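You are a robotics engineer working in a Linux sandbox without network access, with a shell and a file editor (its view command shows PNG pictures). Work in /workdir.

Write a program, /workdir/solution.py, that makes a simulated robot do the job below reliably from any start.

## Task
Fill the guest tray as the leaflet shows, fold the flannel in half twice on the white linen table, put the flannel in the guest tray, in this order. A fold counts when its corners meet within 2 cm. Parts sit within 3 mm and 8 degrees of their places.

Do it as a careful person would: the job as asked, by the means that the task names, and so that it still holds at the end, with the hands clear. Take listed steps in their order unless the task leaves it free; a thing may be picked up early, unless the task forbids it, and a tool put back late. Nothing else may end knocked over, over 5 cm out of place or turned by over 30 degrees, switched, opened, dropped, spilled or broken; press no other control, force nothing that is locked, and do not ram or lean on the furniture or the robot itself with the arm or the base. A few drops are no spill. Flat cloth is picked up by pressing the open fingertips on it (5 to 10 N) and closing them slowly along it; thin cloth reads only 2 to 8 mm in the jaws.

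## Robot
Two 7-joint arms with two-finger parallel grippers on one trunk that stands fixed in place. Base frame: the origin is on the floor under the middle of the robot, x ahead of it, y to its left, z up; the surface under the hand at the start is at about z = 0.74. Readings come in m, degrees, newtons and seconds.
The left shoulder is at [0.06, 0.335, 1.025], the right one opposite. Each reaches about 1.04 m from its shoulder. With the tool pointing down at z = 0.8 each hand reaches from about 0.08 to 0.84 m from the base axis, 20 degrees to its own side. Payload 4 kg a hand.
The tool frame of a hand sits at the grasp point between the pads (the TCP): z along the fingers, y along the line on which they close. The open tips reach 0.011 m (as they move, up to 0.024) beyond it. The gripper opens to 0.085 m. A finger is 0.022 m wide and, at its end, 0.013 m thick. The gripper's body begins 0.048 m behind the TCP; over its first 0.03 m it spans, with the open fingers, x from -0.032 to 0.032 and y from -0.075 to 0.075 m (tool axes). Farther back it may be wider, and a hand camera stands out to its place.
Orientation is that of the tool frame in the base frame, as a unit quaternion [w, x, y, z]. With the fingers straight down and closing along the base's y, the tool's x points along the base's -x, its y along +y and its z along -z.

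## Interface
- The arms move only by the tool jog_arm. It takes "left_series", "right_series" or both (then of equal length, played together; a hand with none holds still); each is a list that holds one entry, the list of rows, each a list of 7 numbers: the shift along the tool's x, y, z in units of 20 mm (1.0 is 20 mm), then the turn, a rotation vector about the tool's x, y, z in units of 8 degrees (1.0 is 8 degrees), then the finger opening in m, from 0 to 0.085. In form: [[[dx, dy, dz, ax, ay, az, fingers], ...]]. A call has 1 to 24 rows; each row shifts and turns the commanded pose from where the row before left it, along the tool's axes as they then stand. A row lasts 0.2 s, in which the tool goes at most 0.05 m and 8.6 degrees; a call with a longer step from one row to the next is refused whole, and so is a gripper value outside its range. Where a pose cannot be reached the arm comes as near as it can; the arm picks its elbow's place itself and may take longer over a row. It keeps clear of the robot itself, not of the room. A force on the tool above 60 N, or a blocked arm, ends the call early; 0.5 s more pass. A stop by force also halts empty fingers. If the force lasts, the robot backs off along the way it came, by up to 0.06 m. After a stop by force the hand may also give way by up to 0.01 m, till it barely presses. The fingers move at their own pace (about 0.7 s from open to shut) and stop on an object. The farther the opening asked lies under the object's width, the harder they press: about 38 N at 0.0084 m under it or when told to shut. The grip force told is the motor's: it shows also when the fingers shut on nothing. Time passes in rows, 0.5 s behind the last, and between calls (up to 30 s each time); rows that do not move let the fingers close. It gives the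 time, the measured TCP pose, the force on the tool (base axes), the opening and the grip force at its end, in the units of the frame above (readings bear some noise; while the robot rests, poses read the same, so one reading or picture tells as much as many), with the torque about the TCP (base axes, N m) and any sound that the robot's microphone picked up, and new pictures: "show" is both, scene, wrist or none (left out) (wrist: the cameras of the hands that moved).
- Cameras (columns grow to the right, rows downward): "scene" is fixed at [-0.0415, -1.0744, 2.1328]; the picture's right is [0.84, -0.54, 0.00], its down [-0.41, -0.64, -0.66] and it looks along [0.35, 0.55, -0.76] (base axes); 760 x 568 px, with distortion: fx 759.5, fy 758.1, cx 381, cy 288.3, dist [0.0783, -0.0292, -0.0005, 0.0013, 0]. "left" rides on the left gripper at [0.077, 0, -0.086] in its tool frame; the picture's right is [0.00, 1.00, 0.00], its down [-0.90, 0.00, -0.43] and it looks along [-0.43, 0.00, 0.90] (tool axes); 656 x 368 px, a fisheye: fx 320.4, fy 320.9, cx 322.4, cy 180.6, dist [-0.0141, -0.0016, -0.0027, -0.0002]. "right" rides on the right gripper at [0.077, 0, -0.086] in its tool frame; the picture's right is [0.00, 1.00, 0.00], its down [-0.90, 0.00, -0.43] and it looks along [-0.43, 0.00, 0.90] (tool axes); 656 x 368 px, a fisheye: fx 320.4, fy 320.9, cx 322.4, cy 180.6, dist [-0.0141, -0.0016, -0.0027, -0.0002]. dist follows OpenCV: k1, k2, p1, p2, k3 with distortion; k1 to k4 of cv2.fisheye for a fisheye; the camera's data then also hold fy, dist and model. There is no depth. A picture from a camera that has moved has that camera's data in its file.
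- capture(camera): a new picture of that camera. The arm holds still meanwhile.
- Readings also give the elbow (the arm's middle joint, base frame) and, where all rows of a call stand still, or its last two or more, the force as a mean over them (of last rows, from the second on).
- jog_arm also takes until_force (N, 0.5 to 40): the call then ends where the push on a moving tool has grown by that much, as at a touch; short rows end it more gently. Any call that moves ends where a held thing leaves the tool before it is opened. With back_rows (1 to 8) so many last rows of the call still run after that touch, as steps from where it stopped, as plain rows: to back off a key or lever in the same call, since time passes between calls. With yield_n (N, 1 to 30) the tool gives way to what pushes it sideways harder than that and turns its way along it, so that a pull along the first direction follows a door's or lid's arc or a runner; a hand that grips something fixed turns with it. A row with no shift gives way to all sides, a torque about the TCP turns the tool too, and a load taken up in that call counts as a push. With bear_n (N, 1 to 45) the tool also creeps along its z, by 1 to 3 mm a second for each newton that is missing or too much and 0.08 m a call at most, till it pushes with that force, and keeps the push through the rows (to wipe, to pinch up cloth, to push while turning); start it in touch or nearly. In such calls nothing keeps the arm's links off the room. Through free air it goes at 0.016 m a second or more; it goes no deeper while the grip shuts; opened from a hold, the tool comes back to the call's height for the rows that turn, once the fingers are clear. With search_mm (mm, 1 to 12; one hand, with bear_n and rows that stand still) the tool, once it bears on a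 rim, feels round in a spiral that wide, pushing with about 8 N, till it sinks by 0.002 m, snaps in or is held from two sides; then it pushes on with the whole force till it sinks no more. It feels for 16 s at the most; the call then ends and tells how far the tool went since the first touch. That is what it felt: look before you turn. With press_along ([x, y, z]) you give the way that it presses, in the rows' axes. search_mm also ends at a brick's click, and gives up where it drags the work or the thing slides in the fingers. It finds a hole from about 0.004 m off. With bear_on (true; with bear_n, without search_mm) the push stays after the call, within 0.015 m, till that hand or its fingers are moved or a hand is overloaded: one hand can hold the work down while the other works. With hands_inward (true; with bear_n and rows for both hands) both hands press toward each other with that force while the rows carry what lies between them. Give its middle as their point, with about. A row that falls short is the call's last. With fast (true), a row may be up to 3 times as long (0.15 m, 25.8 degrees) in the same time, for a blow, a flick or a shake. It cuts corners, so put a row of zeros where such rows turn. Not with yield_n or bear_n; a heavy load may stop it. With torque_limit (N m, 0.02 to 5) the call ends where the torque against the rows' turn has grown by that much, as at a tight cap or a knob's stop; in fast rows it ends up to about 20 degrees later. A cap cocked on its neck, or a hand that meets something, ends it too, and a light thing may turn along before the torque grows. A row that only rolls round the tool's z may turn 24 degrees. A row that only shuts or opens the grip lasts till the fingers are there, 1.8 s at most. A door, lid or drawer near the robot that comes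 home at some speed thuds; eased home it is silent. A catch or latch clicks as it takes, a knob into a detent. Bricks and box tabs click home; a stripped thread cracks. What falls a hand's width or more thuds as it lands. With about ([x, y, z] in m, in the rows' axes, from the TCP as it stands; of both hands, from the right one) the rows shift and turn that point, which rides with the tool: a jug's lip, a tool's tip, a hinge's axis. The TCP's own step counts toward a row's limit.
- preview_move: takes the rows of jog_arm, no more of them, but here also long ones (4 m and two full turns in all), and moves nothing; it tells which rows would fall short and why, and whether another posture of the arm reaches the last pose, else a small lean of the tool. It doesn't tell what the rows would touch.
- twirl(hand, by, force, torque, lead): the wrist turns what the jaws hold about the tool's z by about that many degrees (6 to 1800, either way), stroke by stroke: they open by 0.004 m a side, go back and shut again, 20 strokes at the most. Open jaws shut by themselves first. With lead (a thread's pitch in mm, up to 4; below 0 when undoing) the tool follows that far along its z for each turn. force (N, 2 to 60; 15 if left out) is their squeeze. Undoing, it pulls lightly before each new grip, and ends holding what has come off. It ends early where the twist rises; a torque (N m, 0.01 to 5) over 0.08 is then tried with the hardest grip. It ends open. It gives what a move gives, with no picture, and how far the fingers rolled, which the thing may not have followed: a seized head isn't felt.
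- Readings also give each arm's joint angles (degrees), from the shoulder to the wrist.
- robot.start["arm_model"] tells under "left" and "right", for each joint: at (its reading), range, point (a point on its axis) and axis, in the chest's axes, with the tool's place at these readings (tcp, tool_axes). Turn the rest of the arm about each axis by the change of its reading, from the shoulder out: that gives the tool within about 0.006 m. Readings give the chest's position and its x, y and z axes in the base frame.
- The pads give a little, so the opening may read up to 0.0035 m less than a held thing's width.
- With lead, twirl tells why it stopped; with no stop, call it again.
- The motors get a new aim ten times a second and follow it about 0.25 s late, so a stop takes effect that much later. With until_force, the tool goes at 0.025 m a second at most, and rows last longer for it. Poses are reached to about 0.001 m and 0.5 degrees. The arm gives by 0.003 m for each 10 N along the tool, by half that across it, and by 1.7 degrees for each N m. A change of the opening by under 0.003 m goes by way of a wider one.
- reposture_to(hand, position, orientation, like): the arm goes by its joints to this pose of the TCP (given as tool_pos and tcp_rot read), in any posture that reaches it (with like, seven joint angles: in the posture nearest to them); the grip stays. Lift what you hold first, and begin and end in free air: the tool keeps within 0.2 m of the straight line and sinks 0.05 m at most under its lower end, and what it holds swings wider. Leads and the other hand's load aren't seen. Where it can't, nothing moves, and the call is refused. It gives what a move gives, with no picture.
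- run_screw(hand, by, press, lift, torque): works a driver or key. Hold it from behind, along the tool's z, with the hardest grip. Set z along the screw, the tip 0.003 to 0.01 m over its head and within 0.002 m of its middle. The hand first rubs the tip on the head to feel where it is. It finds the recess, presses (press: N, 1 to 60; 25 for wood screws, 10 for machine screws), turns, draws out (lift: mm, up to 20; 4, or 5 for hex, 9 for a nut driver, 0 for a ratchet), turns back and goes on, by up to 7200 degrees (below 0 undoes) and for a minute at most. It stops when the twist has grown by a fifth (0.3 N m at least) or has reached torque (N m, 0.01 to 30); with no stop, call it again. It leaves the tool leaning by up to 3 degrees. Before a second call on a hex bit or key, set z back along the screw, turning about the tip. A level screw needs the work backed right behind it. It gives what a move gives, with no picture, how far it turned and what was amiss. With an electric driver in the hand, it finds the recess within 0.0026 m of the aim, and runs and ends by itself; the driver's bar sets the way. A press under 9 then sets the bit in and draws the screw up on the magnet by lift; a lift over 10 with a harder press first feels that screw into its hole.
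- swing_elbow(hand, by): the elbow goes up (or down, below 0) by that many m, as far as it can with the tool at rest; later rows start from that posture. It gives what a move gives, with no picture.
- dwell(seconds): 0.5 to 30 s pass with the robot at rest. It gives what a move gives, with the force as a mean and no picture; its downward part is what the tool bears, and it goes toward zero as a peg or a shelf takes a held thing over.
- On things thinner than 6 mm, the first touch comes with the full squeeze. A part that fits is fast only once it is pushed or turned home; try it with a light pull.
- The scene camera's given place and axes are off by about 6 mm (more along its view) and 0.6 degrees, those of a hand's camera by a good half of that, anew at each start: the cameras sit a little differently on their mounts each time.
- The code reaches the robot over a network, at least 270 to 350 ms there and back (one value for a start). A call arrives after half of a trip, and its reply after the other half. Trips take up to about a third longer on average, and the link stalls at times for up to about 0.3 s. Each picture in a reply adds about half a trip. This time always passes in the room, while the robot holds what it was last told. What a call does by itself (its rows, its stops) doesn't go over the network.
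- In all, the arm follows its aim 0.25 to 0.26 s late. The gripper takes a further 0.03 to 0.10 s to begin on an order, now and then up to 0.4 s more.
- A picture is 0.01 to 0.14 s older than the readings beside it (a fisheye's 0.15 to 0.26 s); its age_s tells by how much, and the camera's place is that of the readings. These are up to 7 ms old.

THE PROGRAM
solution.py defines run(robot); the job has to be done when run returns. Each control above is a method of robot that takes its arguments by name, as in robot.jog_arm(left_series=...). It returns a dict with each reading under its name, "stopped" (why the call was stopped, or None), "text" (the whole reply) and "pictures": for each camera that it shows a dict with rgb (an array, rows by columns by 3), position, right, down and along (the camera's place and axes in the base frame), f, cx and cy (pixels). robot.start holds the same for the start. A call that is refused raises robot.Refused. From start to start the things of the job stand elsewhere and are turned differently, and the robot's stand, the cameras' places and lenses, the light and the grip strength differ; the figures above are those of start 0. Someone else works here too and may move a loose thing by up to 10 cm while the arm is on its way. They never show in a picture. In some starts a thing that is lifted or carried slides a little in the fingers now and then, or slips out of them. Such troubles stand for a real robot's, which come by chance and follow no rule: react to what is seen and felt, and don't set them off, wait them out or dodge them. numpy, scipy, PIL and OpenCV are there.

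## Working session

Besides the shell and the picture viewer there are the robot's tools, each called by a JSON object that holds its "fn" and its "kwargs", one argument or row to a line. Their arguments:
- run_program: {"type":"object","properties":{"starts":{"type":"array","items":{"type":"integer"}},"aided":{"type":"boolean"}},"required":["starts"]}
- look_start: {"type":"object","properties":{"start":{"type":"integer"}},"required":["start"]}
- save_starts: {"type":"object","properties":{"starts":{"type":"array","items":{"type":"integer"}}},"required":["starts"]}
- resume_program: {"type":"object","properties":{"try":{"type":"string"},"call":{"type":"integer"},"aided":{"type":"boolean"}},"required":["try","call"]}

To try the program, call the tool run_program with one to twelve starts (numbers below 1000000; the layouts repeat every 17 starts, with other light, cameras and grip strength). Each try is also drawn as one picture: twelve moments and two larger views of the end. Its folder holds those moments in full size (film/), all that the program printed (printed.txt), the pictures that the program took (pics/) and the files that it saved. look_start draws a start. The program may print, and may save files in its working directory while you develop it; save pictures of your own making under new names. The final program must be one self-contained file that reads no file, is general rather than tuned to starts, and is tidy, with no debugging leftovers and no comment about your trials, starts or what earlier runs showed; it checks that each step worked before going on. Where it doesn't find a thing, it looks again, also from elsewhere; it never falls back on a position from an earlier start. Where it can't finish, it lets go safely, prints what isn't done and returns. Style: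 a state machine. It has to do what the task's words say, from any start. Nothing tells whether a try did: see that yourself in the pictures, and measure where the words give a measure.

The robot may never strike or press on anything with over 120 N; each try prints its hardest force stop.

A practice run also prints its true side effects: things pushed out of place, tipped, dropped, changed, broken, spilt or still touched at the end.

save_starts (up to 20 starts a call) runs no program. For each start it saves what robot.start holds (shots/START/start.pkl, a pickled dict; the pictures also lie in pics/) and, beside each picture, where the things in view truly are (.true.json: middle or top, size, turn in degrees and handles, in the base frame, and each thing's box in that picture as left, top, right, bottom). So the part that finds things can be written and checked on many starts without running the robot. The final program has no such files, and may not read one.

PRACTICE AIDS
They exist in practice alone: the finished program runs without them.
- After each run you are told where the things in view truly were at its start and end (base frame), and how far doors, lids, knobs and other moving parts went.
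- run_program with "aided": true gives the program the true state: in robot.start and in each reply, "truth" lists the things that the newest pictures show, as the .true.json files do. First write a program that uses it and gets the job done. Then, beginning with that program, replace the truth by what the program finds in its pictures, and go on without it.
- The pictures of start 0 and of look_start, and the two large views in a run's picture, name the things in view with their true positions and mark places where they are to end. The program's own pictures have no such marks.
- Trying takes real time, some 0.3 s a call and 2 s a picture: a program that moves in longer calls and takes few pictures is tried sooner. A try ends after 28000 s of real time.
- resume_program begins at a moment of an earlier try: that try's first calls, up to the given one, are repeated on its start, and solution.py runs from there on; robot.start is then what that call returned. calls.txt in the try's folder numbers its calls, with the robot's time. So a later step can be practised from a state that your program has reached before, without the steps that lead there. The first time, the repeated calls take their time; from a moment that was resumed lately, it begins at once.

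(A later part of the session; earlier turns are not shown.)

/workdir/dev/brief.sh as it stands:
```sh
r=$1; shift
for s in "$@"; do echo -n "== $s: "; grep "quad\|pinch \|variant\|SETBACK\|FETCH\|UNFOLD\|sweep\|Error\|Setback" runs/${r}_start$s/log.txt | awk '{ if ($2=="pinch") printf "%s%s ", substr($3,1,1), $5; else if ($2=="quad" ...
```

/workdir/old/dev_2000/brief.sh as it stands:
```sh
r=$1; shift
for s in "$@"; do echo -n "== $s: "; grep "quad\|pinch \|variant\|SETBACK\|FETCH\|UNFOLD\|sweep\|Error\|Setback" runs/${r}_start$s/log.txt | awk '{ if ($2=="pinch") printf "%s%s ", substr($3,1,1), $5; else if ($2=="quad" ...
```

{"fn": "run_program", "kwargs": {
  "starts": [18,19,20,22,23,25,26,28,30,32,33,38],
  "aided": true
}}

```text
start 18: the program ran to its end; ended at 173 s after 58 calls; force stops 0; side effects: guest lotion is still touched; picture: runs/052_start18/film.png
truly, at the start (base frame, m): guest tray middle [0.607, 0.129, 0.754], turned -81.0 degrees; guest soap dish middle [0.517, -0.07, 0.753], turned 154.0 degrees; guest soap middle [0.52, -0.331, 0.751], turned -117.0 degrees; rinsing tumbler middle [0.66, -0.31, 0.783], turned 76.0 degrees; cotton pad jar middle [0.528, -0.198, 0.763], turned 12.0 degrees; jar lid middle [0.648, -0.223, 0.755], turned 53.0 degrees; small shampoo bottle middle [0.419, -0.179, 0.78], turned -32.0 degrees; small conditioner bottle middle [0.707, -0.044, 0.78], turned 101.0 degrees; small lotion bottle middle [0.422, -0.106, 0.78], turned -143.0 degrees; flannel middle [0.642, 0.398, 0.756]; white linen table top [0.735, 0.15, 0.74], turned 90.0 degrees; guest tray top [0.527, 0.116, 0.746], turned -81.0 degrees
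truly, at the end (base frame, m): guest tray middle [0.606, 0.128, 0.754], turned -81.0 degrees; guest soap dish middle [0.517, -0.07, 0.753], turned 154.0 degrees; guest soap middle [0.52, -0.331, 0.751], turned -117.0 degrees; rinsing tumbler middle [0.66, -0.31, 0.783], turned 76.0 degrees; cotton pad jar middle [0.528, -0.198, 0.763], turned 12.0 degrees; jar lid middle [0.648, -0.223, 0.755], turned 53.0 degrees; small shampoo bottle middle [0.744, 0.22, 0.786], turned -62.0 degrees; small conditioner bottle middle [0.707, -0.044, 0.78], turned 101.0 degrees; small lotion bottle middle [0.422, -0.106, 0.78], turned -144.0 degrees; flannel middle [0.642, 0.398, 0.756]; white linen table top [0.735, 0.15, 0.74], turned 90.0 degrees; guest tray top [0.526, 0.116, 0.746], turned -81.0 degrees
PLACE: the green bottle does not go in
EXC Setback('something is in the way of the green bottle')

start 19: the program ran to its end; ended at 513 s after 168 calls; force stops 0; side effects: none; picture: runs/052_start19/film.png
truly, at the start (base frame, m): guest tray middle [0.564, -0.002, 0.754], turned 85.0 degrees; guest soap dish middle [0.614, -0.218, 0.753], turned 42.0 degrees; guest soap middle [0.561, -0.343, 0.751], turned 40.0 degrees; rinsing tumbler middle [0.478, -0.193, 0.783], turned -141.0 degrees; cotton pad jar middle [0.439, -0.388, 0.763], turned -78.0 degrees; jar lid middle [0.643, -0.324, 0.755], turned -17.0 degrees; small shampoo bottle middle [0.715, -0.203, 0.78], turned -87.0 degrees; small conditioner bottle middle [0.463, -0.317, 0.78], turned -45.0 degrees; small lotion bottle middle [0.772, -0.249, 0.78], turned -142.0 degrees; flannel middle [0.557, 0.397, 0.754]; white linen table top [0.685, 0.15, 0.74], turned 90.0 degrees; guest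 tray top [0.645, -0.008, 0.746], turned 85.0 degrees
truly, at the end (base frame, m): guest tray middle [0.564, -0.002, 0.754], turned 85.0 degrees; guest soap dish middle [0.512, -0.037, 0.759], turned 85.0 degrees; guest soap middle [0.513, -0.038, 0.771], turned 85.0 degrees; rinsing tumbler middle [0.521, 0.056, 0.789], turned -136.0 degrees; cotton pad jar middle [0.437, 0.07, 0.769], turned -83.0 degrees; jar lid middle [0.437, 0.071, 0.799], turned -1.0 degrees; small shampoo bottle middle [0.41, -0.059, 0.786], turned -81.0 degrees; small conditioner bottle middle [0.454, -0.028, 0.786], turned -40.0 degrees; small lotion bottle middle [0.414, 0.009, 0.786], turned -147.0 degrees; flannel middle [0.651, -0.002, 0.759]; white linen table top [0.685, 0.15, 0.74], turned 90.0 degrees; guest tray top [0.645, -0.008, 0.746], turned 85.0 degrees

start 20: the program ran to its end; ended at 597 s after 199 calls; force stops 0; side effects: none; picture: runs/052_start20/film.png
truly, at the start (base frame, m): guest tray middle [0.59, 0.012, 0.754], turned -111.0 degrees; guest soap dish middle [0.478, -0.322, 0.753], turned -70.0 degrees; guest soap middle [0.437, -0.191, 0.751], turned 3.0 degrees; rinsing tumbler middle [0.612, -0.239, 0.783], turned 103.0 degrees; cotton pad jar middle [0.374, -0.264, 0.763], turned -107.0 degrees; jar lid middle [0.667, -0.336, 0.755], turned 117.0 degrees; small shampoo bottle middle [0.59, -0.321, 0.78], turned -176.0 degrees; small conditioner bottle middle [0.685, -0.255, 0.78], turned 40.0 degrees; small lotion bottle middle [0.731, -0.402, 0.78], turned -11.0 degrees; flannel middle [0.492, 0.261, 0.759]; white linen table top [0.685, 0.1, 0.74], turned 90.0 degrees; guest tray top [0.515, 0.042, 0.746], turned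 -111.0 degrees
truly, at the end (base frame, m): guest tray middle [0.59, 0.012, 0.754], turned -111.0 degrees; guest soap dish middle [0.651, 0.031, 0.759], turned 69.0 degrees; guest soap middle [0.65, 0.031, 0.771], turned 69.0 degrees; rinsing tumbler middle [0.618, -0.054, 0.789], turned 101.0 degrees; cotton pad jar middle [0.693, -0.092, 0.769], turned -147.0 degrees; jar lid middle [0.692, -0.093, 0.799], turned 126.0 degrees; small shampoo bottle middle [0.756, 0.024, 0.786], turned 178.0 degrees; small conditioner bottle middle [0.705, 0.007, 0.786], turned 39.0 degrees; small lotion bottle middle [0.731, -0.04, 0.786], turned -12.0 degrees; flannel middle [0.526, 0.047, 0.76]; white linen table top [0.685, 0.1, 0.74], turned 90.0 degrees; guest tray top [0.515, 0.042, 0.746], turned -111.0 degrees

start 22: the program ran to its end; ended at 529 s after 175 calls; force stops 0; side effects: none; picture: runs/052_start22/film.png
truly, at the start (base frame, m): guest tray middle [0.614, -0.087, 0.754], turned 75.0 degrees; guest soap dish middle [0.475, -0.342, 0.753], turned -18.0 degrees; guest soap middle [0.604, -0.548, 0.751], turned -155.0 degrees; rinsing tumbler middle [0.92, -0.328, 0.783], turned -111.0 degrees; cotton pad jar middle [0.573, -0.343, 0.763], turned 11.0 degrees; jar lid middle [0.742, -0.427, 0.755], turned -160.0 degrees; small shampoo bottle middle [0.798, -0.353, 0.78], turned -140.0 degrees; small conditioner bottle middle [0.646, -0.363, 0.78], turned 55.0 degrees; small lotion bottle middle [0.583, -0.422, 0.78], turned 169.0 degrees; flannel middle [0.592, 0.209, 0.755]; white linen table top [0.735, 0.0, 0.74], turned 90.0 degrees; guest tray top [0.692, -0.107, 0.746], turned 75.0 degrees
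truly, at the end (base frame, m): guest tray middle [0.614, -0.087, 0.754], turned 75.0 degrees; guest soap dish middle [0.557, -0.113, 0.759], turned 75.0 degrees; guest soap middle [0.558, -0.113, 0.771], turned -105.0 degrees; rinsing tumbler middle [0.581, -0.023, 0.789], turned -95.0 degrees; cotton pad jar middle [0.502, 0.006, 0.769], turned 27.0 degrees; jar lid middle [0.502, 0.006, 0.799], turned -145.0 degrees; small shampoo bottle middle [0.451, -0.116, 0.786], turned -136.0 degrees; small conditioner bottle middle [0.5, -0.094, 0.786], turned 59.0 degrees; small lotion bottle middle [0.468, -0.05, 0.786], turned 163.0 degrees; flannel middle [0.69, -0.121, 0.759]; white linen table top [0.735, 0.0, 0.74], turned 90.0 degrees; guest tray top [0.692, -0.107, 0.746], turned 75.0 degrees

start 23: the program ran to its end; ended at 1073 s after 363 calls; force stops 0; side effects: none; picture: runs/052_start23/film.png
truly, at the start (base frame, m): guest tray middle [0.642, 0.013, 0.754], turned 64.0 degrees; guest soap dish middle [0.459, -0.218, 0.753], turned -20.0 degrees; guest soap middle [0.437, -0.306, 0.751], turned -32.0 degrees; rinsing tumbler middle [0.636, -0.408, 0.783], turned -144.0 degrees; cotton pad jar middle [0.55, -0.477, 0.763], turned 169.0 degrees; jar lid middle [0.733, -0.234, 0.755], turned 88.0 degrees; small shampoo bottle middle [0.51, -0.402, 0.78], turned 161.0 degrees; small conditioner bottle middle [0.801, -0.393, 0.78], turned 117.0 degrees; small lotion bottle middle [0.569, -0.191, 0.78], turned 113.0 degrees; flannel middle [0.611, 0.333, 0.755]; white linen table top [0.735, 0.1, 0.74], turned 90.0 degrees; guest tray top [0.715, -0.022, 0.746], turned 64.0 degrees
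truly, at the end (base frame, m): guest tray middle [0.642, 0.013, 0.754], turned 64.0 degrees; guest soap dish middle [0.581, -0.001, 0.759], turned 65.0 degrees; guest soap middle [0.581, -0.002, 0.771], turned -116.0 degrees; rinsing tumbler middle [0.622, 0.082, 0.789], turned -130.0 degrees; cotton pad jar middle [0.549, 0.125, 0.769], turned -177.0 degrees; jar lid middle [0.55, 0.124, 0.799], turned 93.0 degrees; small shampoo bottle middle [0.477, 0.015, 0.786], turned 175.0 degrees; small conditioner bottle middle [0.529, 0.028, 0.786], turned -179.0 degrees; small lotion bottle middle [0.506, 0.077, 0.786], turned 97.0 degrees; flannel middle [0.703, -0.311, 0.752]; white linen table top [0.735, 0.1, 0.74], turned 90.0 degrees; guest tray top [0.715, -0.022, 0.746], turned 64.0 degrees
SPREAD: an arm fell short
UNFOLD: the fingers did not catch the flannel
SPREAD: the fingers did not catch the flannel
SPREAD: the fingers did not catch the flannel
SPREAD: stopped in row 6 (left hand): the held thing left the tool; the commanded pose is now the measured one
UNFOLD: an arm fell short
SPREAD: the fingers did not catch the flannel

start 25: the program ran to its end; ended at 579 s after 187 calls; force stops 0; side effects: none; picture: runs/052_start25/film.png
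truly, at the start (base frame, m): guest tray middle [0.605, -0.124, 0.754], turned -72.0 degrees; guest soap dish middle [0.546, -0.336, 0.753], turned -160.0 degrees; guest soap middle [0.424, -0.413, 0.751], turned -66.0 degrees; rinsing tumbler middle [0.533, -0.446, 0.783], turned 99.0 degrees; cotton pad jar middle [0.413, -0.558, 0.763], turned 98.0 degrees; jar lid middle [0.834, -0.325, 0.755], turned -29.0 degrees; small shampoo bottle middle [0.353, -0.473, 0.78], turned 103.0 degrees; small conditioner bottle middle [0.667, -0.425, 0.78], turned 94.0 degrees; small lotion bottle middle [0.4, -0.347, 0.78], turned -89.0 degrees; flannel middle [0.503, 0.083, 0.757]; white linen table top [0.685, -0.05, 0.74], turned 90.0 degrees; guest tray top [0.528, -0.149, 0.746], turned -72.0 degrees
truly, at the end (base frame, m): guest tray middle [0.605, -0.124, 0.754], turned -72.0 degrees; guest soap dish middle [0.639, -0.07, 0.759], turned 108.0 degrees; guest soap middle [0.638, -0.069, 0.771], turned -72.0 degrees; rinsing tumbler middle [0.667, -0.159, 0.789], turned 96.0 degrees; cotton pad jar middle [0.75, -0.141, 0.769], turned 176.0 degrees; jar lid middle [0.75, -0.14, 0.799], turned -31.0 degrees; small shampoo bottle middle [0.726, -0.011, 0.786], turned 112.0 degrees; small conditioner bottle middle [0.696, -0.057, 0.786], turned 102.0 degrees; small lotion bottle middle [0.746, -0.076, 0.786], turned -106.0 degrees; flannel middle [0.533, -0.157, 0.759]; white linen table top [0.685, -0.05, 0.74], turned 90.0 degrees; guest tray top [0.528, -0.149, 0.746], turned -72.0 degrees

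start 26: the program ran to its end; ended at 721 s after 237 calls; force stops 0; side effects: none; picture: runs/052_start26/film.png
truly, at the start (base frame, m): guest tray middle [0.563, 0.08, 0.754], turned -109.0 degrees; guest soap dish middle [0.417, -0.155, 0.753], turned -29.0 degrees; guest soap middle [0.649, -0.34, 0.751], turned 111.0 degrees; rinsing tumbler middle [0.567, -0.173, 0.783], turned -116.0 degrees; cotton pad jar middle [0.816, -0.243, 0.763], turned 41.0 degrees; jar lid middle [0.696, -0.205, 0.755], turned 172.0 degrees; small shampoo bottle middle [0.588, -0.357, 0.78], turned 9.0 degrees; small conditioner bottle middle [0.505, -0.325, 0.78], turned 112.0 degrees; small lotion bottle middle [0.412, -0.25, 0.78], turned 104.0 degrees; flannel middle [0.612, 0.394, 0.756]; white linen table top [0.685, 0.15, 0.74], turned 90.0 degrees; guest tray top [0.486, 0.106, 0.746], turned -109.0 degrees
truly, at the end (base frame, m): guest tray middle [0.563, 0.08, 0.754], turned -109.0 degrees; guest soap dish middle [0.623, 0.102, 0.759], turned 71.0 degrees; guest soap middle [0.622, 0.101, 0.771], turned 71.0 degrees; rinsing tumbler middle [0.592, 0.015, 0.789], turned -115.0 degrees; cotton pad jar middle [0.668, -0.021, 0.769], turned 61.0 degrees; jar lid middle [0.668, -0.02, 0.799], turned 173.0 degrees; small shampoo bottle middle [0.728, 0.096, 0.786], turned 18.0 degrees; small conditioner bottle middle [0.677, 0.079, 0.786], turned 113.0 degrees; small lotion bottle middle [0.706, 0.033, 0.786], turned 105.0 degrees; flannel middle [0.492, 0.117, 0.759]; white linen table top [0.685, 0.15, 0.74], turned 90.0 degrees; guest tray top [0.487, 0.107, 0.746], turned -109.0 degrees
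PLACE: stopped in row 1 (right hand): the held thing left the tool; the commanded pose is now the measured one

start 28: the program ran to its end; ended at 226 s after 62 calls; force stops 0; side effects: none; picture: runs/052_start28/film.png
truly, at the start (base frame, m): guest tray middle [0.601, -0.127, 0.754], turned 86.0 degrees; guest soap dish middle [0.485, -0.381, 0.753], turned -88.0 degrees; guest soap middle [0.536, -0.505, 0.751], turned -166.0 degrees; rinsing tumbler middle [0.736, -0.518, 0.783], turned -176.0 degrees; cotton pad jar middle [0.683, -0.379, 0.763], turned -163.0 degrees; jar lid middle [0.631, -0.511, 0.755], turned 3.0 degrees; small shampoo bottle middle [0.426, -0.59, 0.78], turned 120.0 degrees; small conditioner bottle middle [0.564, -0.391, 0.78], turned -174.0 degrees; small lotion bottle middle [0.471, -0.463, 0.78], turned 19.0 degrees; flannel middle [0.568, 0.195, 0.756]; white linen table top [0.735, -0.05, 0.74], turned 90.0 degrees; guest tray top [0.682, -0.133, 0.746], turned 86.0 degrees
truly, at the end (base frame, m): guest tray middle [0.601, -0.127, 0.754], turned 86.0 degrees; guest soap dish middle [0.485, -0.381, 0.753], turned -88.0 degrees; guest soap middle [0.536, -0.505, 0.751], turned -166.0 degrees; rinsing tumbler middle [0.736, -0.518, 0.783], turned -176.0 degrees; cotton pad jar middle [0.683, -0.379, 0.763], turned -163.0 degrees; jar lid middle [0.631, -0.511, 0.755], turned 3.0 degrees; small shampoo bottle middle [0.426, -0.59, 0.78], turned 120.0 degrees; small conditioner bottle middle [0.491, -0.154, 0.786], turned -178.0 degrees; small lotion bottle middle [0.453, -0.118, 0.786], turned 64.0 degrees; flannel middle [0.568, 0.195, 0.756]; white linen table top [0.735, -0.05, 0.74],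 turned 90.0 degrees; guest tray top [0.682, -0.132, 0.746], turned 86.0 degrees; guest tray leaflet middle [0.911, -0.112, 0.873], turned -91.0 degrees
PICK: the orange bottle is not where it was
PICK: the orange bottle is not where it was
PICK: the orange bottle is not where it was
PICK: the orange bottle is not where it was
PICK: the orange bottle is not where it was

start 30: the program ran to its end; ended at 1019 s after 340 calls; force stops 0; side effects: none; picture: runs/052_start30/film.png
truly, at the start (base frame, m): guest tray middle [0.595, 0.039, 0.754], turned -84.0 degrees; guest soap dish middle [0.552, -0.154, 0.753], turned 25.0 degrees; guest soap middle [0.481, -0.246, 0.751], turned 5.0 degrees; rinsing tumbler middle [0.667, -0.293, 0.783], turned 176.0 degrees; cotton pad jar middle [0.803, -0.337, 0.763], turned 58.0 degrees; jar lid middle [0.664, -0.151, 0.755], turned 85.0 degrees; small shampoo bottle middle [0.438, -0.485, 0.78], turned 57.0 degrees; small conditioner bottle middle [0.606, -0.287, 0.78], turned 84.0 degrees; small lotion bottle middle [0.549, -0.437, 0.78], turned 151.0 degrees; flannel middle [0.57, 0.368, 0.759]; white linen table top [0.685, 0.1, 0.74], turned 90.0 degrees; guest tray top [0.514, 0.03, 0.746], turned -84.0 degrees
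truly, at the end (base frame, m): guest tray middle [0.595, 0.039, 0.754], turned -84.0 degrees; guest soap dish middle [0.639, 0.085, 0.759], turned 96.0 degrees; guest soap middle [0.641, 0.086, 0.771], turned 96.0 degrees; rinsing tumbler middle [0.65, -0.008, 0.789], turned 172.0 degrees; cotton pad jar middle [0.734, -0.007, 0.769], turned 115.0 degrees; jar lid middle [0.734, -0.007, 0.799], turned 81.0 degrees; small shampoo bottle middle [0.737, 0.125, 0.786], turned 64.0 degrees; small conditioner bottle middle [0.698, 0.087, 0.786], turned 110.0 degrees; small lotion bottle middle [0.745, 0.058, 0.786], turned 148.0 degrees; flannel middle [0.517, 0.044, 0.759]; white linen table top [0.685, 0.1, 0.74], turned 90.0 degrees; guest tray top [0.514, 0.03, 0.746], turned -84.0 degrees
SPREAD: the hem has left the fingers
UNFOLD: the fingers did not catch the flannel
SPREAD: stopped in row 4 (left hand): the held thing left the tool; the commanded pose is now the measured one
SPREAD: the fingers did not catch the flannel
SPREAD: the fingers did not catch the flannel

start 32: the program ran to its end; ended at 698 s after 232 calls; force stops 0; side effects: none; picture: runs/052_start32/film.png
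truly, at the start (base frame, m): guest tray middle [0.699, 0.113, 0.754], turned -93.0 degrees; guest soap dish middle [0.516, -0.235, 0.753], turned 79.0 degrees; guest soap middle [0.505, -0.367, 0.751], turned -49.0 degrees; rinsing tumbler middle [0.843, -0.156, 0.783], turned 173.0 degrees; cotton pad jar middle [0.93, -0.332, 0.763], turned 160.0 degrees; jar lid middle [0.754, -0.075, 0.755], turned 40.0 degrees; small shampoo bottle middle [0.443, -0.261, 0.78], turned -151.0 degrees; small conditioner bottle middle [0.555, -0.13, 0.78], turned 72.0 degrees; small lotion bottle middle [0.739, -0.235, 0.78], turned 146.0 degrees; flannel middle [0.628, 0.363, 0.757]; white linen table top [0.785, 0.15, 0.74], turned 90.0 degrees; guest tray top [0.618, 0.116, 0.746], turned -93.0 degrees
truly, at the end (base frame, m): guest tray middle [0.699, 0.113, 0.754], turned -93.0 degrees; guest soap dish middle [0.749, 0.15, 0.759], turned 87.0 degrees; guest soap middle [0.748, 0.152, 0.771], turned -93.0 degrees; rinsing tumbler middle [0.746, 0.059, 0.789], turned 171.0 degrees; cotton pad jar middle [0.829, 0.047, 0.769], turned -173.0 degrees; jar lid middle [0.829, 0.047, 0.799], turned 37.0 degrees; small shampoo bottle middle [0.853, 0.176, 0.786], turned -154.0 degrees; small conditioner bottle middle [0.808, 0.145, 0.786], turned 69.0 degrees; small lotion bottle middle [0.85, 0.108, 0.786], turned 153.0 degrees; flannel middle [0.615, 0.128, 0.76]; white linen table top [0.785, 0.15, 0.74], turned 90.0 degrees; guest tray top [0.618, 0.116, 0.746], turned -93.0 degrees
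SURVEY: the pictures of the tray do not agree

start 33: the program ran to its end; ended at 583 s after 193 calls; force stops 0; side effects: none; picture: runs/052_start33/film.png
truly, at the start (base frame, m): guest tray middle [0.535, 0.114, 0.754], turned -101.0 degrees; guest soap dish middle [0.459, -0.232, 0.753], turned -102.0 degrees; guest soap middle [0.698, -0.357, 0.751], turned 136.0 degrees; rinsing tumbler middle [0.502, -0.332, 0.783], turned -87.0 degrees; cotton pad jar middle [0.776, -0.277, 0.763], turned 18.0 degrees; jar lid middle [0.41, -0.4, 0.755], turned 75.0 degrees; small shampoo bottle middle [0.479, -0.427, 0.78], turned -137.0 degrees; small conditioner bottle middle [0.674, -0.202, 0.78], turned 141.0 degrees; small lotion bottle middle [0.527, -0.133, 0.78], turned 55.0 degrees; flannel middle [0.526, 0.382, 0.755]; white linen table top [0.685, 0.15, 0.74], turned 90.0 degrees; guest tray top [0.455, 0.129, 0.746], turned -101.0 degrees
truly, at the end (base frame, m): guest tray middle [0.535, 0.114, 0.754], turned -100.0 degrees; guest soap dish middle [0.591, 0.145, 0.759], turned -101.0 degrees; guest soap middle [0.591, 0.144, 0.771], turned -101.0 degrees; rinsing tumbler middle [0.574, 0.054, 0.789], turned -87.0 degrees; cotton pad jar middle [0.655, 0.031, 0.769], turned 58.0 degrees; jar lid middle [0.656, 0.031, 0.799], turned 75.0 degrees; small shampoo bottle middle [0.696, 0.156, 0.786], turned -131.0 degrees; small conditioner bottle middle [0.648, 0.131, 0.786], turned 134.0 degrees; small lotion bottle middle [0.683, 0.089, 0.786], turned 55.0 degrees; flannel middle [0.454, 0.14, 0.759]; white linen table top [0.685, 0.15, 0.74], turned 90.0 degrees; guest tray top [0.456, 0.129, 0.746], turned -100.0 degrees

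start 38: the program ran to its end; ended at 97 s after 24 calls; force stops 0; side effects: none; picture: runs/052_start38/film.png
truly, at the start (base frame, m): guest tray middle [0.714, -0.116, 0.754], turned -78.0 degrees; guest soap dish middle [0.639, -0.347, 0.753], turned -90.0 degrees; guest soap middle [0.591, -0.477, 0.751], turned 9.0 degrees; rinsing tumbler middle [0.775, -0.464, 0.783], turned 20.0 degrees; cotton pad jar middle [0.554, -0.359, 0.763], turned 18.0 degrees; jar lid middle [0.79, -0.34, 0.755], turned -149.0 degrees; small shampoo bottle middle [0.48, -0.493, 0.78], turned 140.0 degrees; small conditioner bottle middle [0.686, -0.477, 0.78], turned 81.0 degrees; small lotion bottle middle [0.619, -0.568, 0.78], turned 48.0 degrees; flannel middle [0.611, 0.119, 0.755]; white linen table top [0.785, -0.05, 0.74], turned 90.0 degrees; guest tray top [0.635, -0.133, 0.746], turned -78.0 degrees
truly, at the end (base frame, m): guest tray middle [0.714, -0.116, 0.754], turned -78.0 degrees; guest soap dish middle [0.639, -0.347, 0.753], turned -90.0 degrees; guest soap middle [0.591, -0.477, 0.751], turned 9.0 degrees; rinsing tumbler middle [0.775, -0.464, 0.783], turned 20.0 degrees; cotton pad jar middle [0.554, -0.359, 0.763], turned 18.0 degrees; jar lid middle [0.79, -0.34, 0.755], turned -149.0 degrees; small shampoo bottle middle [0.795, -0.123, 0.801], turned 146.0 degrees; small conditioner bottle middle [0.686, -0.477, 0.78], turned 81.0 degrees; small lotion bottle middle [0.619, -0.568, 0.78], turned 48.0 degrees; flannel middle [0.611, 0.119, 0.755]; white linen table top [0.785, -0.05, 0.74], turned 90.0 degrees; guest tray top [0.635, -0.133, 0.746], turned -78.0 degrees; guest tray leaflet middle [1.023, -0.041, 0.873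], turned -90.0 degrees
PLACE: something is in the way of the orange bottle
EXC Setback('stopped in row 7 (right hand): the held thing left the tool; the commanded pose is now the measured one')
```

```bash
cd /workdir
sh dev/brief.sh 052 19 20 22 23 25 26 30 32 33 | cut -c1-900; python3 dev/corner_show.py 052 6 19 20 22 25 26 30 32 33
```

```text
== 19: q0(a0.49 r28) r3.7 l3.1 q0(a0.97 r6) l3.8 r2.5 q1(267 130 264 131 r8) r12.3 q2(143 138 148 137 r3) r59.9 q2(143 139 147 137 r3) r12.8 q2(140 139 150 137 r3) 
== 20: q0(a0.43 r14) r3.6 l4.7 q0(a0.98 r4) l4.5 r1.7 q1(267 132 274 129 r7) r7.8 q2(142 139 145 141 r3) r60.4 q2(141 139 145 140 r3) r10.8 q2(141 139 147 144 r4) 
== 22: q0(a0.43 r18) r3.1 l2.7 q0(a0.96 r7) l4.6 r3.6 q1(267 132 267 129 r5) l8.9 q2(134 135 151 140 r6) l60.3 q2(134 134 152 141 r7) l9.7 q2(134 136 151 139 r5) 
== 23: q0(a0.47 r30) r3.1 l3.0 q0(a0.97 r8) l2.9 r3.7 q1(269 134 276 130 r13) 
  UNFOLD r4.3 q0(a0.40 r22) r4.9 l4.1 SETBACK an arm fell short  | q0(a0.41 r22) 
  UNFOLD r0.5 SETBACK the fingers did not catch | q0(a0.42 r26) 
  UNFOLD r2.8 q0(a0.65 r14) r4.7 l0.0 SETBACK the fingers did not catch | q0(a0.63 r12) r4.1 l0.0 SETBACK the fingers did not catch | q0(a0.64 r13) 
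  UNFOLD r4.1 q0(a0.39 r24) 
  UNFOLD r7.8 q0(a0.28 r67) r3.5 l4.5 q0(a0.47 r59) r4.0 l2.9 SETBACK stopped in row 6 (left | q0(a0.26 r22) 
  UNFOLD r7.8 SETBACK an arm fell short  | q0(a0.24 r36) 
  UNFOLD r16.1 q0(a0.27 r41) 
  UNFOLD r7.0 q0(a0.31 r32) 
  UNFOLD r6.7 q0(a0.34 r20) r0.0 SETBACK the fingers did not catch | 
== 25: q0(a0.45 r22) r3.5 l8.2 q0(a0.97 r5) l8.0 r2.3 q1(268 131 267 130 r4) l8.8 q2(136 140 152 136 r9) l60.1 q2(135 139 152 139 r9) r12.9 q2(138 138 148 137 r10) 
== 26: SETBACK stopped in row 1 (right | q0(a0.46 r27) r3.9 l5.3 q0(a0.96 r8) l4.9 r2.0 q1(267 134 279 128 r15) 
  UNFOLD r4.8 q0(a0.68 r11) r7.7 l4.4 q0(a0.86 r15) r3.3 l6.2 q0(a0.98 r5) l3.7 r2.6 q1(266 133 266 129 r5) r11.1 q2(139 144 148 139 r8) r59.9 q2(138 143 150 138 r8) r13.0 q2(144 140 153 140 r8) 
== 30: q0(a0.42 r24) r3.5 l2.9 SETBACK the hem has left the | q0(a0.42 r22) 
  UNFOLD l1.9 q0(a0.29 r21) 
  UNFOLD r0.0 SETBACK the fingers did not catch | q0(a0.29 r19) 
  UNFOLD r7.8 q0(a0.35 r46) 
  UNFOLD r6.6 q0(a0.34 r31) r4.3 l4.0 q0(a0.63 r30) r4.0 l3.7 SETBACK stopped in row 4 (left | q0(a0.61 r22) 
  UNFOLD r4.7 q0(a0.49 r16) r4.5 l7.5 q0(a0.77 r20) r0.0 SETBACK the fingers did not catch | q0(a0.82 r26) r0.2 SETBACK the fingers did not catch | q0(a0.82 r27) r3.3 l3.2 q0(a0.98 r6) l3.4 r2.6 q1(266 133 277 128 r9) r9.7 q2(142 138 146 143 r5) r60.1 q2(142 140 146 143 r5) r11.3 q2(144 138 148 143 r3) 
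== 32: SETBACK the pictures of the tray | q0(a0.46 r26) r3.4 l7.7 q0(a0.95 r7) l3.5 r2.0 q1(268 130 265 129 r4) r10.2 q2(141 138 140 143 r4) r60.7 q2(138 141 141 139 r6) l13.1 q2(144 140 149 143 r8) 
== 33: q0(a0.47 r26) r2.9 l2.4 q0(a0.96 r7) l2.8 r4.5 q1(269 129 273 132 r5) r8.9 q2(142 136 144 138 r3) r60.2 q2(139 136 146 138 r2) r10.5 q2(142 138 150 139 r3) 
```

View /workdir/tmp/a.png

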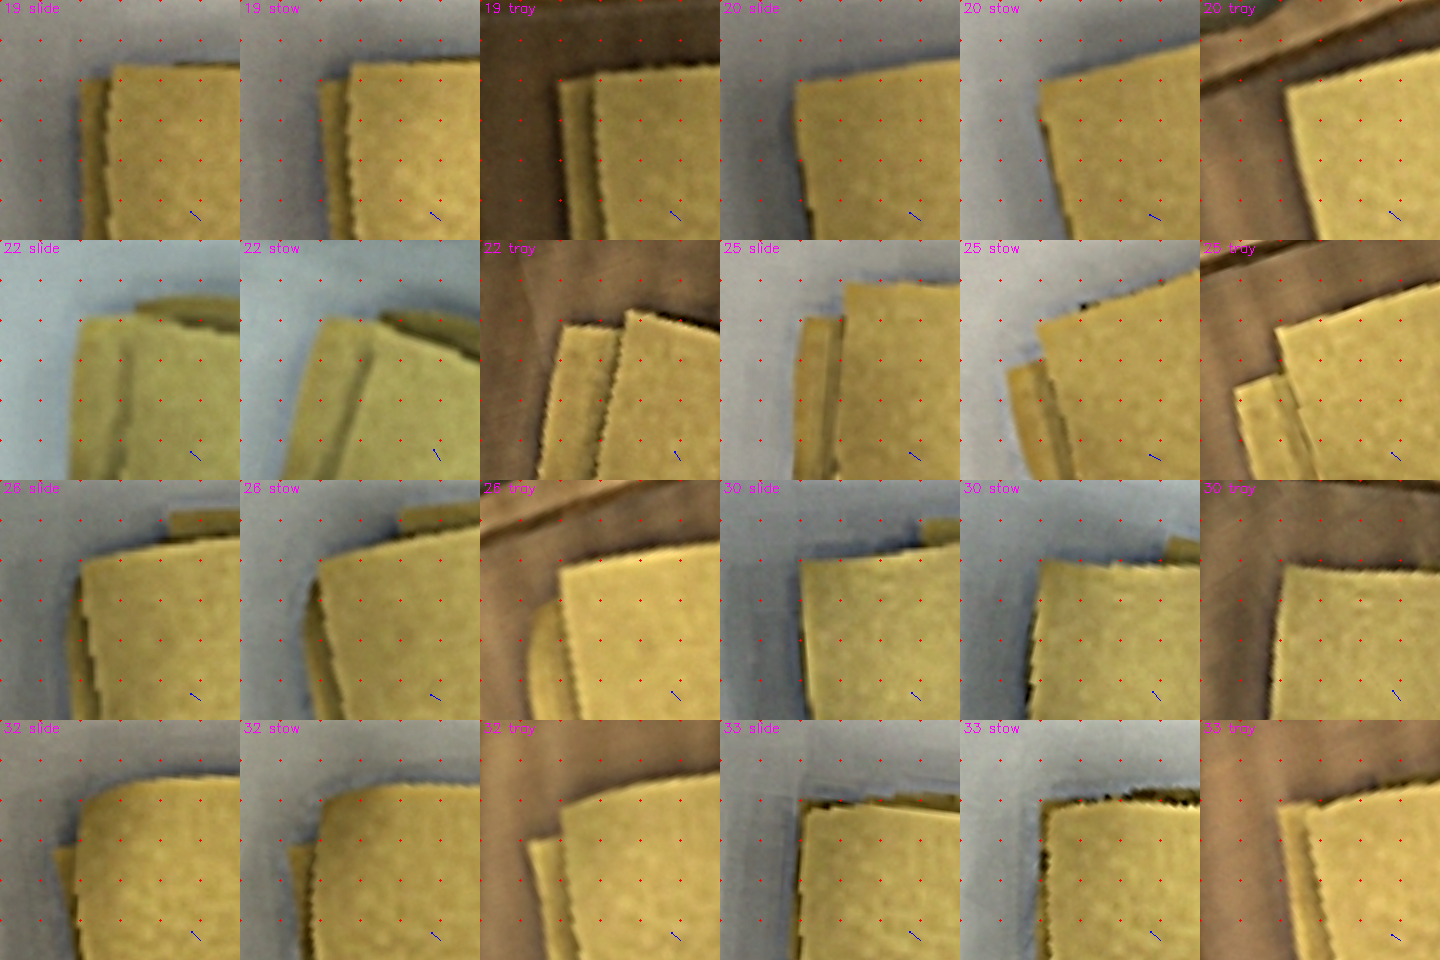

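```bash
cd /workdir; wc -l dev/p*.py; cat dev/p1_geometry.py
```

```text
  217 dev/p1_geometry.py
  265 dev/p2_plan.py
  137 dev/p3_view.py
  202 dev/p4_fit.py
  107 dev/p5_cloth.py
  104 dev/p6_scene.py
  129 dev/p7_motion.py
  236 dev/p8_job.py
  361 dev/p9_flannel.py
 1758 total
"""Fills the guest tray, folds the flannel twice and lays it into the tray.

Everything is found anew with the two hand cameras, which are first calibrated on
the tray.  Lengths are in metres and angles in degrees, in the base frame.
"""
from collections import Counter, namedtuple
from dataclasses import dataclass, field
from enum import Enum
from functools import cache, cached_property
from itertools import permutations, product

import cv2
import numpy as np
from scipy.spatial.transform import Rotation

# ---------------------------------------------------------------------------
# Geometry
# ---------------------------------------------------------------------------

TABLE = 0.74
UP = np.array([0.0, 0.0, 1.0])
SIDE = {"left": 1, "right": -1}
OTHER = {"left": "right", "right": "left"}


def rot(axis, degrees):
    c, s = np.cos(np.radians(degrees)), np.sin(np.radians(degrees))
    i, j = {"x": (1, 2), "y": (2, 0), "z": (0, 1)}[axis]
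    turn = np.eye(3)
    turn[i, i], turn[i, j], turn[j, i], turn[j, j] = c, -s, s, c
    return turn


def heading(degrees):
    return np.array([np.cos(np.radians(degrees)), np.sin(np.radians(degrees)), 0.0])


def azimuth(vector):
    return float(np.degrees(np.arctan2(vector[1], vector[0])))


def wrap(degrees, period=360.0):
    return (degrees + period / 2) % period - period / 2


def unit(vector):
    return vector / (np.linalg.norm(vector, axis=-1, keepdims=True) + 1e-12)


def on_table(xy, height=0.0):
    return np.array([xy[0], xy[1], TABLE + height])


class Pose:
    """A rigid placement: position p and rotation matrix R."""

    def __init__(self, p=(0, 0, 0), R=np.eye(3)):
        self.p, self.R = np.array(p, float), R

    def __call__(self, points):
        return np.asarray(points) @ self.R.T + self.p

    def __mul__(self, other):
        return Pose(self(other.p), self.R @ other.R)

    def inverse(self):
        return Pose(-self.p @ self.R, self.R.T)

    def shifted(self, shift):
        return Pose(self.p + shift, self.R)

    def raised(self, height):
        return self.shifted(UP * height)

    @property
    def yaw(self):
        return azimuth(self.R[:, 0])

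    @property
    def lean(self):
        return float(np.degrees(np.arccos(np.clip(self.R[2, 2], -1, 1))))

    def angle_to(self, other):
        cosine = (np.trace(self.R.T @ other.R) - 1) / 2
        return float(np.degrees(np.arccos(np.clip(cosine, -1, 1))))


def upright(xy, yaw=0.0, height=0.0):
    return Pose(on_table(xy, height), rot("z", yaw))


def pointing(facing, tilt=0.0, roll=0.0):
    """Tool rotation: fingers down, camera side towards the azimuth `facing`.

    `tilt` swings the fingers towards the camera side, `roll` to the left of it.
    """
    return rot("z", facing) @ rot("x", roll) @ rot("y", -tilt) @ np.diag([1.0, -1.0, -1.0])


# ---------------------------------------------------------------------------
# The things of the job
# ---------------------------------------------------------------------------

# An upright prism over a rounded rectangle; `wall` makes it hollow.
Prism = namedtuple("Prism", "half_x half_y corner top wall", defaults=[0.0])
# Where the pads take a part, in its frame: the height of their lowest corner, the
# place, the azimuths the hand may face (None: any), the width held and a price.
Grip = namedtuple("Grip", "low xy facings width price")
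# What shows in pictures: the outline of a solid cloud or else a closed line, and how the
# tones inside it differ from those outside (None: in any way).
Edge = namedtuple("Edge", "points solid contrast")
BRIGHTER = np.array([1.0, 0.0, 0.0])


def cylinder(radius, top, wall=0.0):
    return Prism(radius, radius, radius, top, wall)


def loop(half_x, half_y, corner, z, spacing=0.003):
    """Evenly spaced points round a rounded rectangle at the height z."""
    turn = np.radians(np.arange(0.5, 360, 1.0))
    rays = np.c_[np.cos(turn), np.sin(turn)]
    line = np.sign(rays) * [half_x - corner, half_y - corner] + corner * rays
    line = np.vstack([line, line[:1]])
    along = np.r_[0, np.cumsum(np.linalg.norm(np.diff(line, axis=0), axis=1))]
    at = np.linspace(0, along[-1], max(16, int(along[-1] / spacing)), endpoint=False)
    return np.c_[np.interp(at, along, line[:, 0]), np.interp(at, along, line[:, 1]), np.full(len(at), z)]


def circle(radius, z):
    return loop(radius, radius, radius, z, 0.002)


def lathe(*profile):
    return np.vstack([circle(radius, z) for radius, z in profile])


def round_rim(outer, inner, z, contrast):
    return [Edge(circle(outer, z), False, contrast), Edge(circle(inner, z), False, -contrast)]


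@dataclass
class Part:
    name: str
    seat: tuple               # (u, v, z) of its foot in the tray's frame
    depth: float              # how far its foot sinks under the mouth of its seat
    bodies: list              # convex point clouds that make it up, from the bottom up
    prisms: list              # what the hand has to keep clear of
    grips: list
    colour: str = ""          # empty for white parts, which show by their rims
    edges: list = None
    oblong: bool = False
    drop: float = 0.0         # it is let go this far over its seat
    pose: Pose = field(default=None, repr=False)

    def __post_init__(self):
        self.edges = self.edges or [Edge(cloud, True, None) for cloud in self.bodies]

    @property
    def height(self):
        return max(prism.top for prism in self.prisms)


def bottle(colour):
    return Part(f"{colour} bottle", (*RINGS[colour], TRAY_FLOOR), 0.012,
                [lathe((0.013, 0.0), (0.014, 0.002), (0.014, 0.059), (0.0125, 0.064), (0.009, 0.067)),
                 lathe((0.0095, 0.067), (0.0095, 0.079))],
                [cylinder(0.014, 0.065), cylinder(0.0095, 0.08)],
                [Grip(0.030, (0, 0), None, 0.028, 0.0), Grip(0.039, (0, 0), None, 0.028, 0.3)], colour)


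def leaflet_steps():
    """The parts in the order of the leaflet's steps; within a step the order is free."""
    jar = Part("jar", (0.1324, -0.0607, TRAY_FLOOR), 0.012,
               [lathe((0.023, 0.0), (0.024, 0.002), (0.024, 0.0455))], [cylinder(0.024, 0.046)],
               [Grip(0.017, (0, 0), None, 0.048, 0.0), Grip(0.026, (0, 0), None, 0.048, 0.3)],
               edges=round_rim(0.024, 0.0208, 0.0455, BRIGHTER))
    lid = Part("lid", (0.1324, -0.0607, 0.044), 0.008,
               [lathe((0.02, 0.0), (0.025, 0.007), (0.025, 0.014)), lathe((0.0085, 0.015), (0.0085, 0.029))],
               [cylinder(0.025, 0.015), cylinder(0.0085, 0.03)], [Grip(0.017, (0, 0), None, 0.017, 0.0)], "brown")
    tumbler = Part("tumbler", (0.0479, -0.0524, TRAY_FLOOR), 0.012,
                   [lathe((0.0255, 0.0), (0.0265, 0.002), (0.0283, 0.084))], [cylinder(0.0285, 0.085)],
                   [Grip(0.045, (0, 0), None, 0.056, 0.0), Grip(0.06, (0, 0), None, 0.056, 0.3)], "teal")
    dish = Part("dish", (0.048, 0.0404, TRAY_FLOOR), 0.012,
                [np.vstack([loop(0.043, 0.028, 0.009, z) for z in (0.002, 0.025)])],
                [Prism(0.043, 0.028, 0.009, 0.026, 0.004), Prism(0.043, 0.028, 0.009, 0.014)],
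                [Grip(0.0145, (x, 0), (0, 180), 0.056, abs(x) * 30) for x in (0, -0.014, 0.014, -0.024, 0.024)]
                + [Grip(0.0165, (x, y), (0, 180), 0.004, 0.8 + abs(x) * 30)
                   for x in (0, -0.015, 0.015) for y in (-0.026, 0.026)]
                + [Grip(0.0165, (x, 0), (90, -90), 0.004, 1.2) for x in (-0.041, 0.041)],
                edges=[Edge(loop(0.043, 0.028, 0.009, 0.025), False, BRIGHTER),
                       Edge(loop(0.039, 0.024, 0.005, 0.025), False, -BRIGHTER)], oblong=True)
    soap = Part("soap", (0.048, 0.0404, 0.02), 0.012,
                [np.vstack([loop(0.028 - inset, 0.018 - inset, 0.007 - inset, z) for inset, z in
                            ((0.0045, 0.0), (0.0015, 0.002), (0, 0.006), (0, 0.016), (0.0015, 0.02), (0.0045, 0.022))])],
                [Prism(0.028, 0.018, 0.007, 0.022)],
                [Grip(0.009, (x, 0), (0, 180), 0.036, abs(x) * 40) for x in (0, -0.012, 0.012)]
                + [Grip(0.009, (0, 0), (90, -90), 0.056, 0.2)], "pink", oblong=True, drop=0.0045)
    return [[bottle(colour) for colour in RINGS], [jar], [lid], [tumbler], [dish], [soap]]


# The tray's frame: u runs from the flannel's compartment to the pockets, v to the left.
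TRAY_HALF = np.array([0.18, 0.1])
TRAY_FLOOR = 0.006
WALL = 0.097                  # the v of the long walls
COMPARTMENT = np.array([-0.081, 0.0, TRAY_FLOOR])
RINGS = {"orange": (0.1502, 0.0706), "green": (0.1501, 0.002), "blue": (0.1079, 0.0362)}
TRAY_BODY = np.vstack([loop(*TRAY_HALF, 0.006, z) for z in (0.002, 0.0267)])
TRAY_EDGES = ([Edge(TRAY_BODY, True, np.array([-0.3, 1.0, 2.0]))]
              + [edge._replace(points=edge.points + [*RINGS[colour], 0])
                 for colour, contrast in (("green", (0, -3.0, 0)), ("blue", (0, -1.0, -1.5)))
                 for edge in round_rim(0.0195, 0.0161, 0.0186, np.array(contrast))])
TRAY_PRISMS = [((0, 0, 0), Prism(0.18, 0.1, 0.006, 0.028, 0.006)),
               ((0, 0, 0), Prism(0.18, 0.1, 0.006, TRAY_FLOOR)),
               ((0.093, 0, 0), Prism(0.081, 0.094, 0.0, 0.018))]
LEAFLET_FOOT = 0.46           # the leaflet stands at least this far behind the table's edge
LEAFLET_SLOPE = 0.55          # and leans back by this much for each metre of height
```

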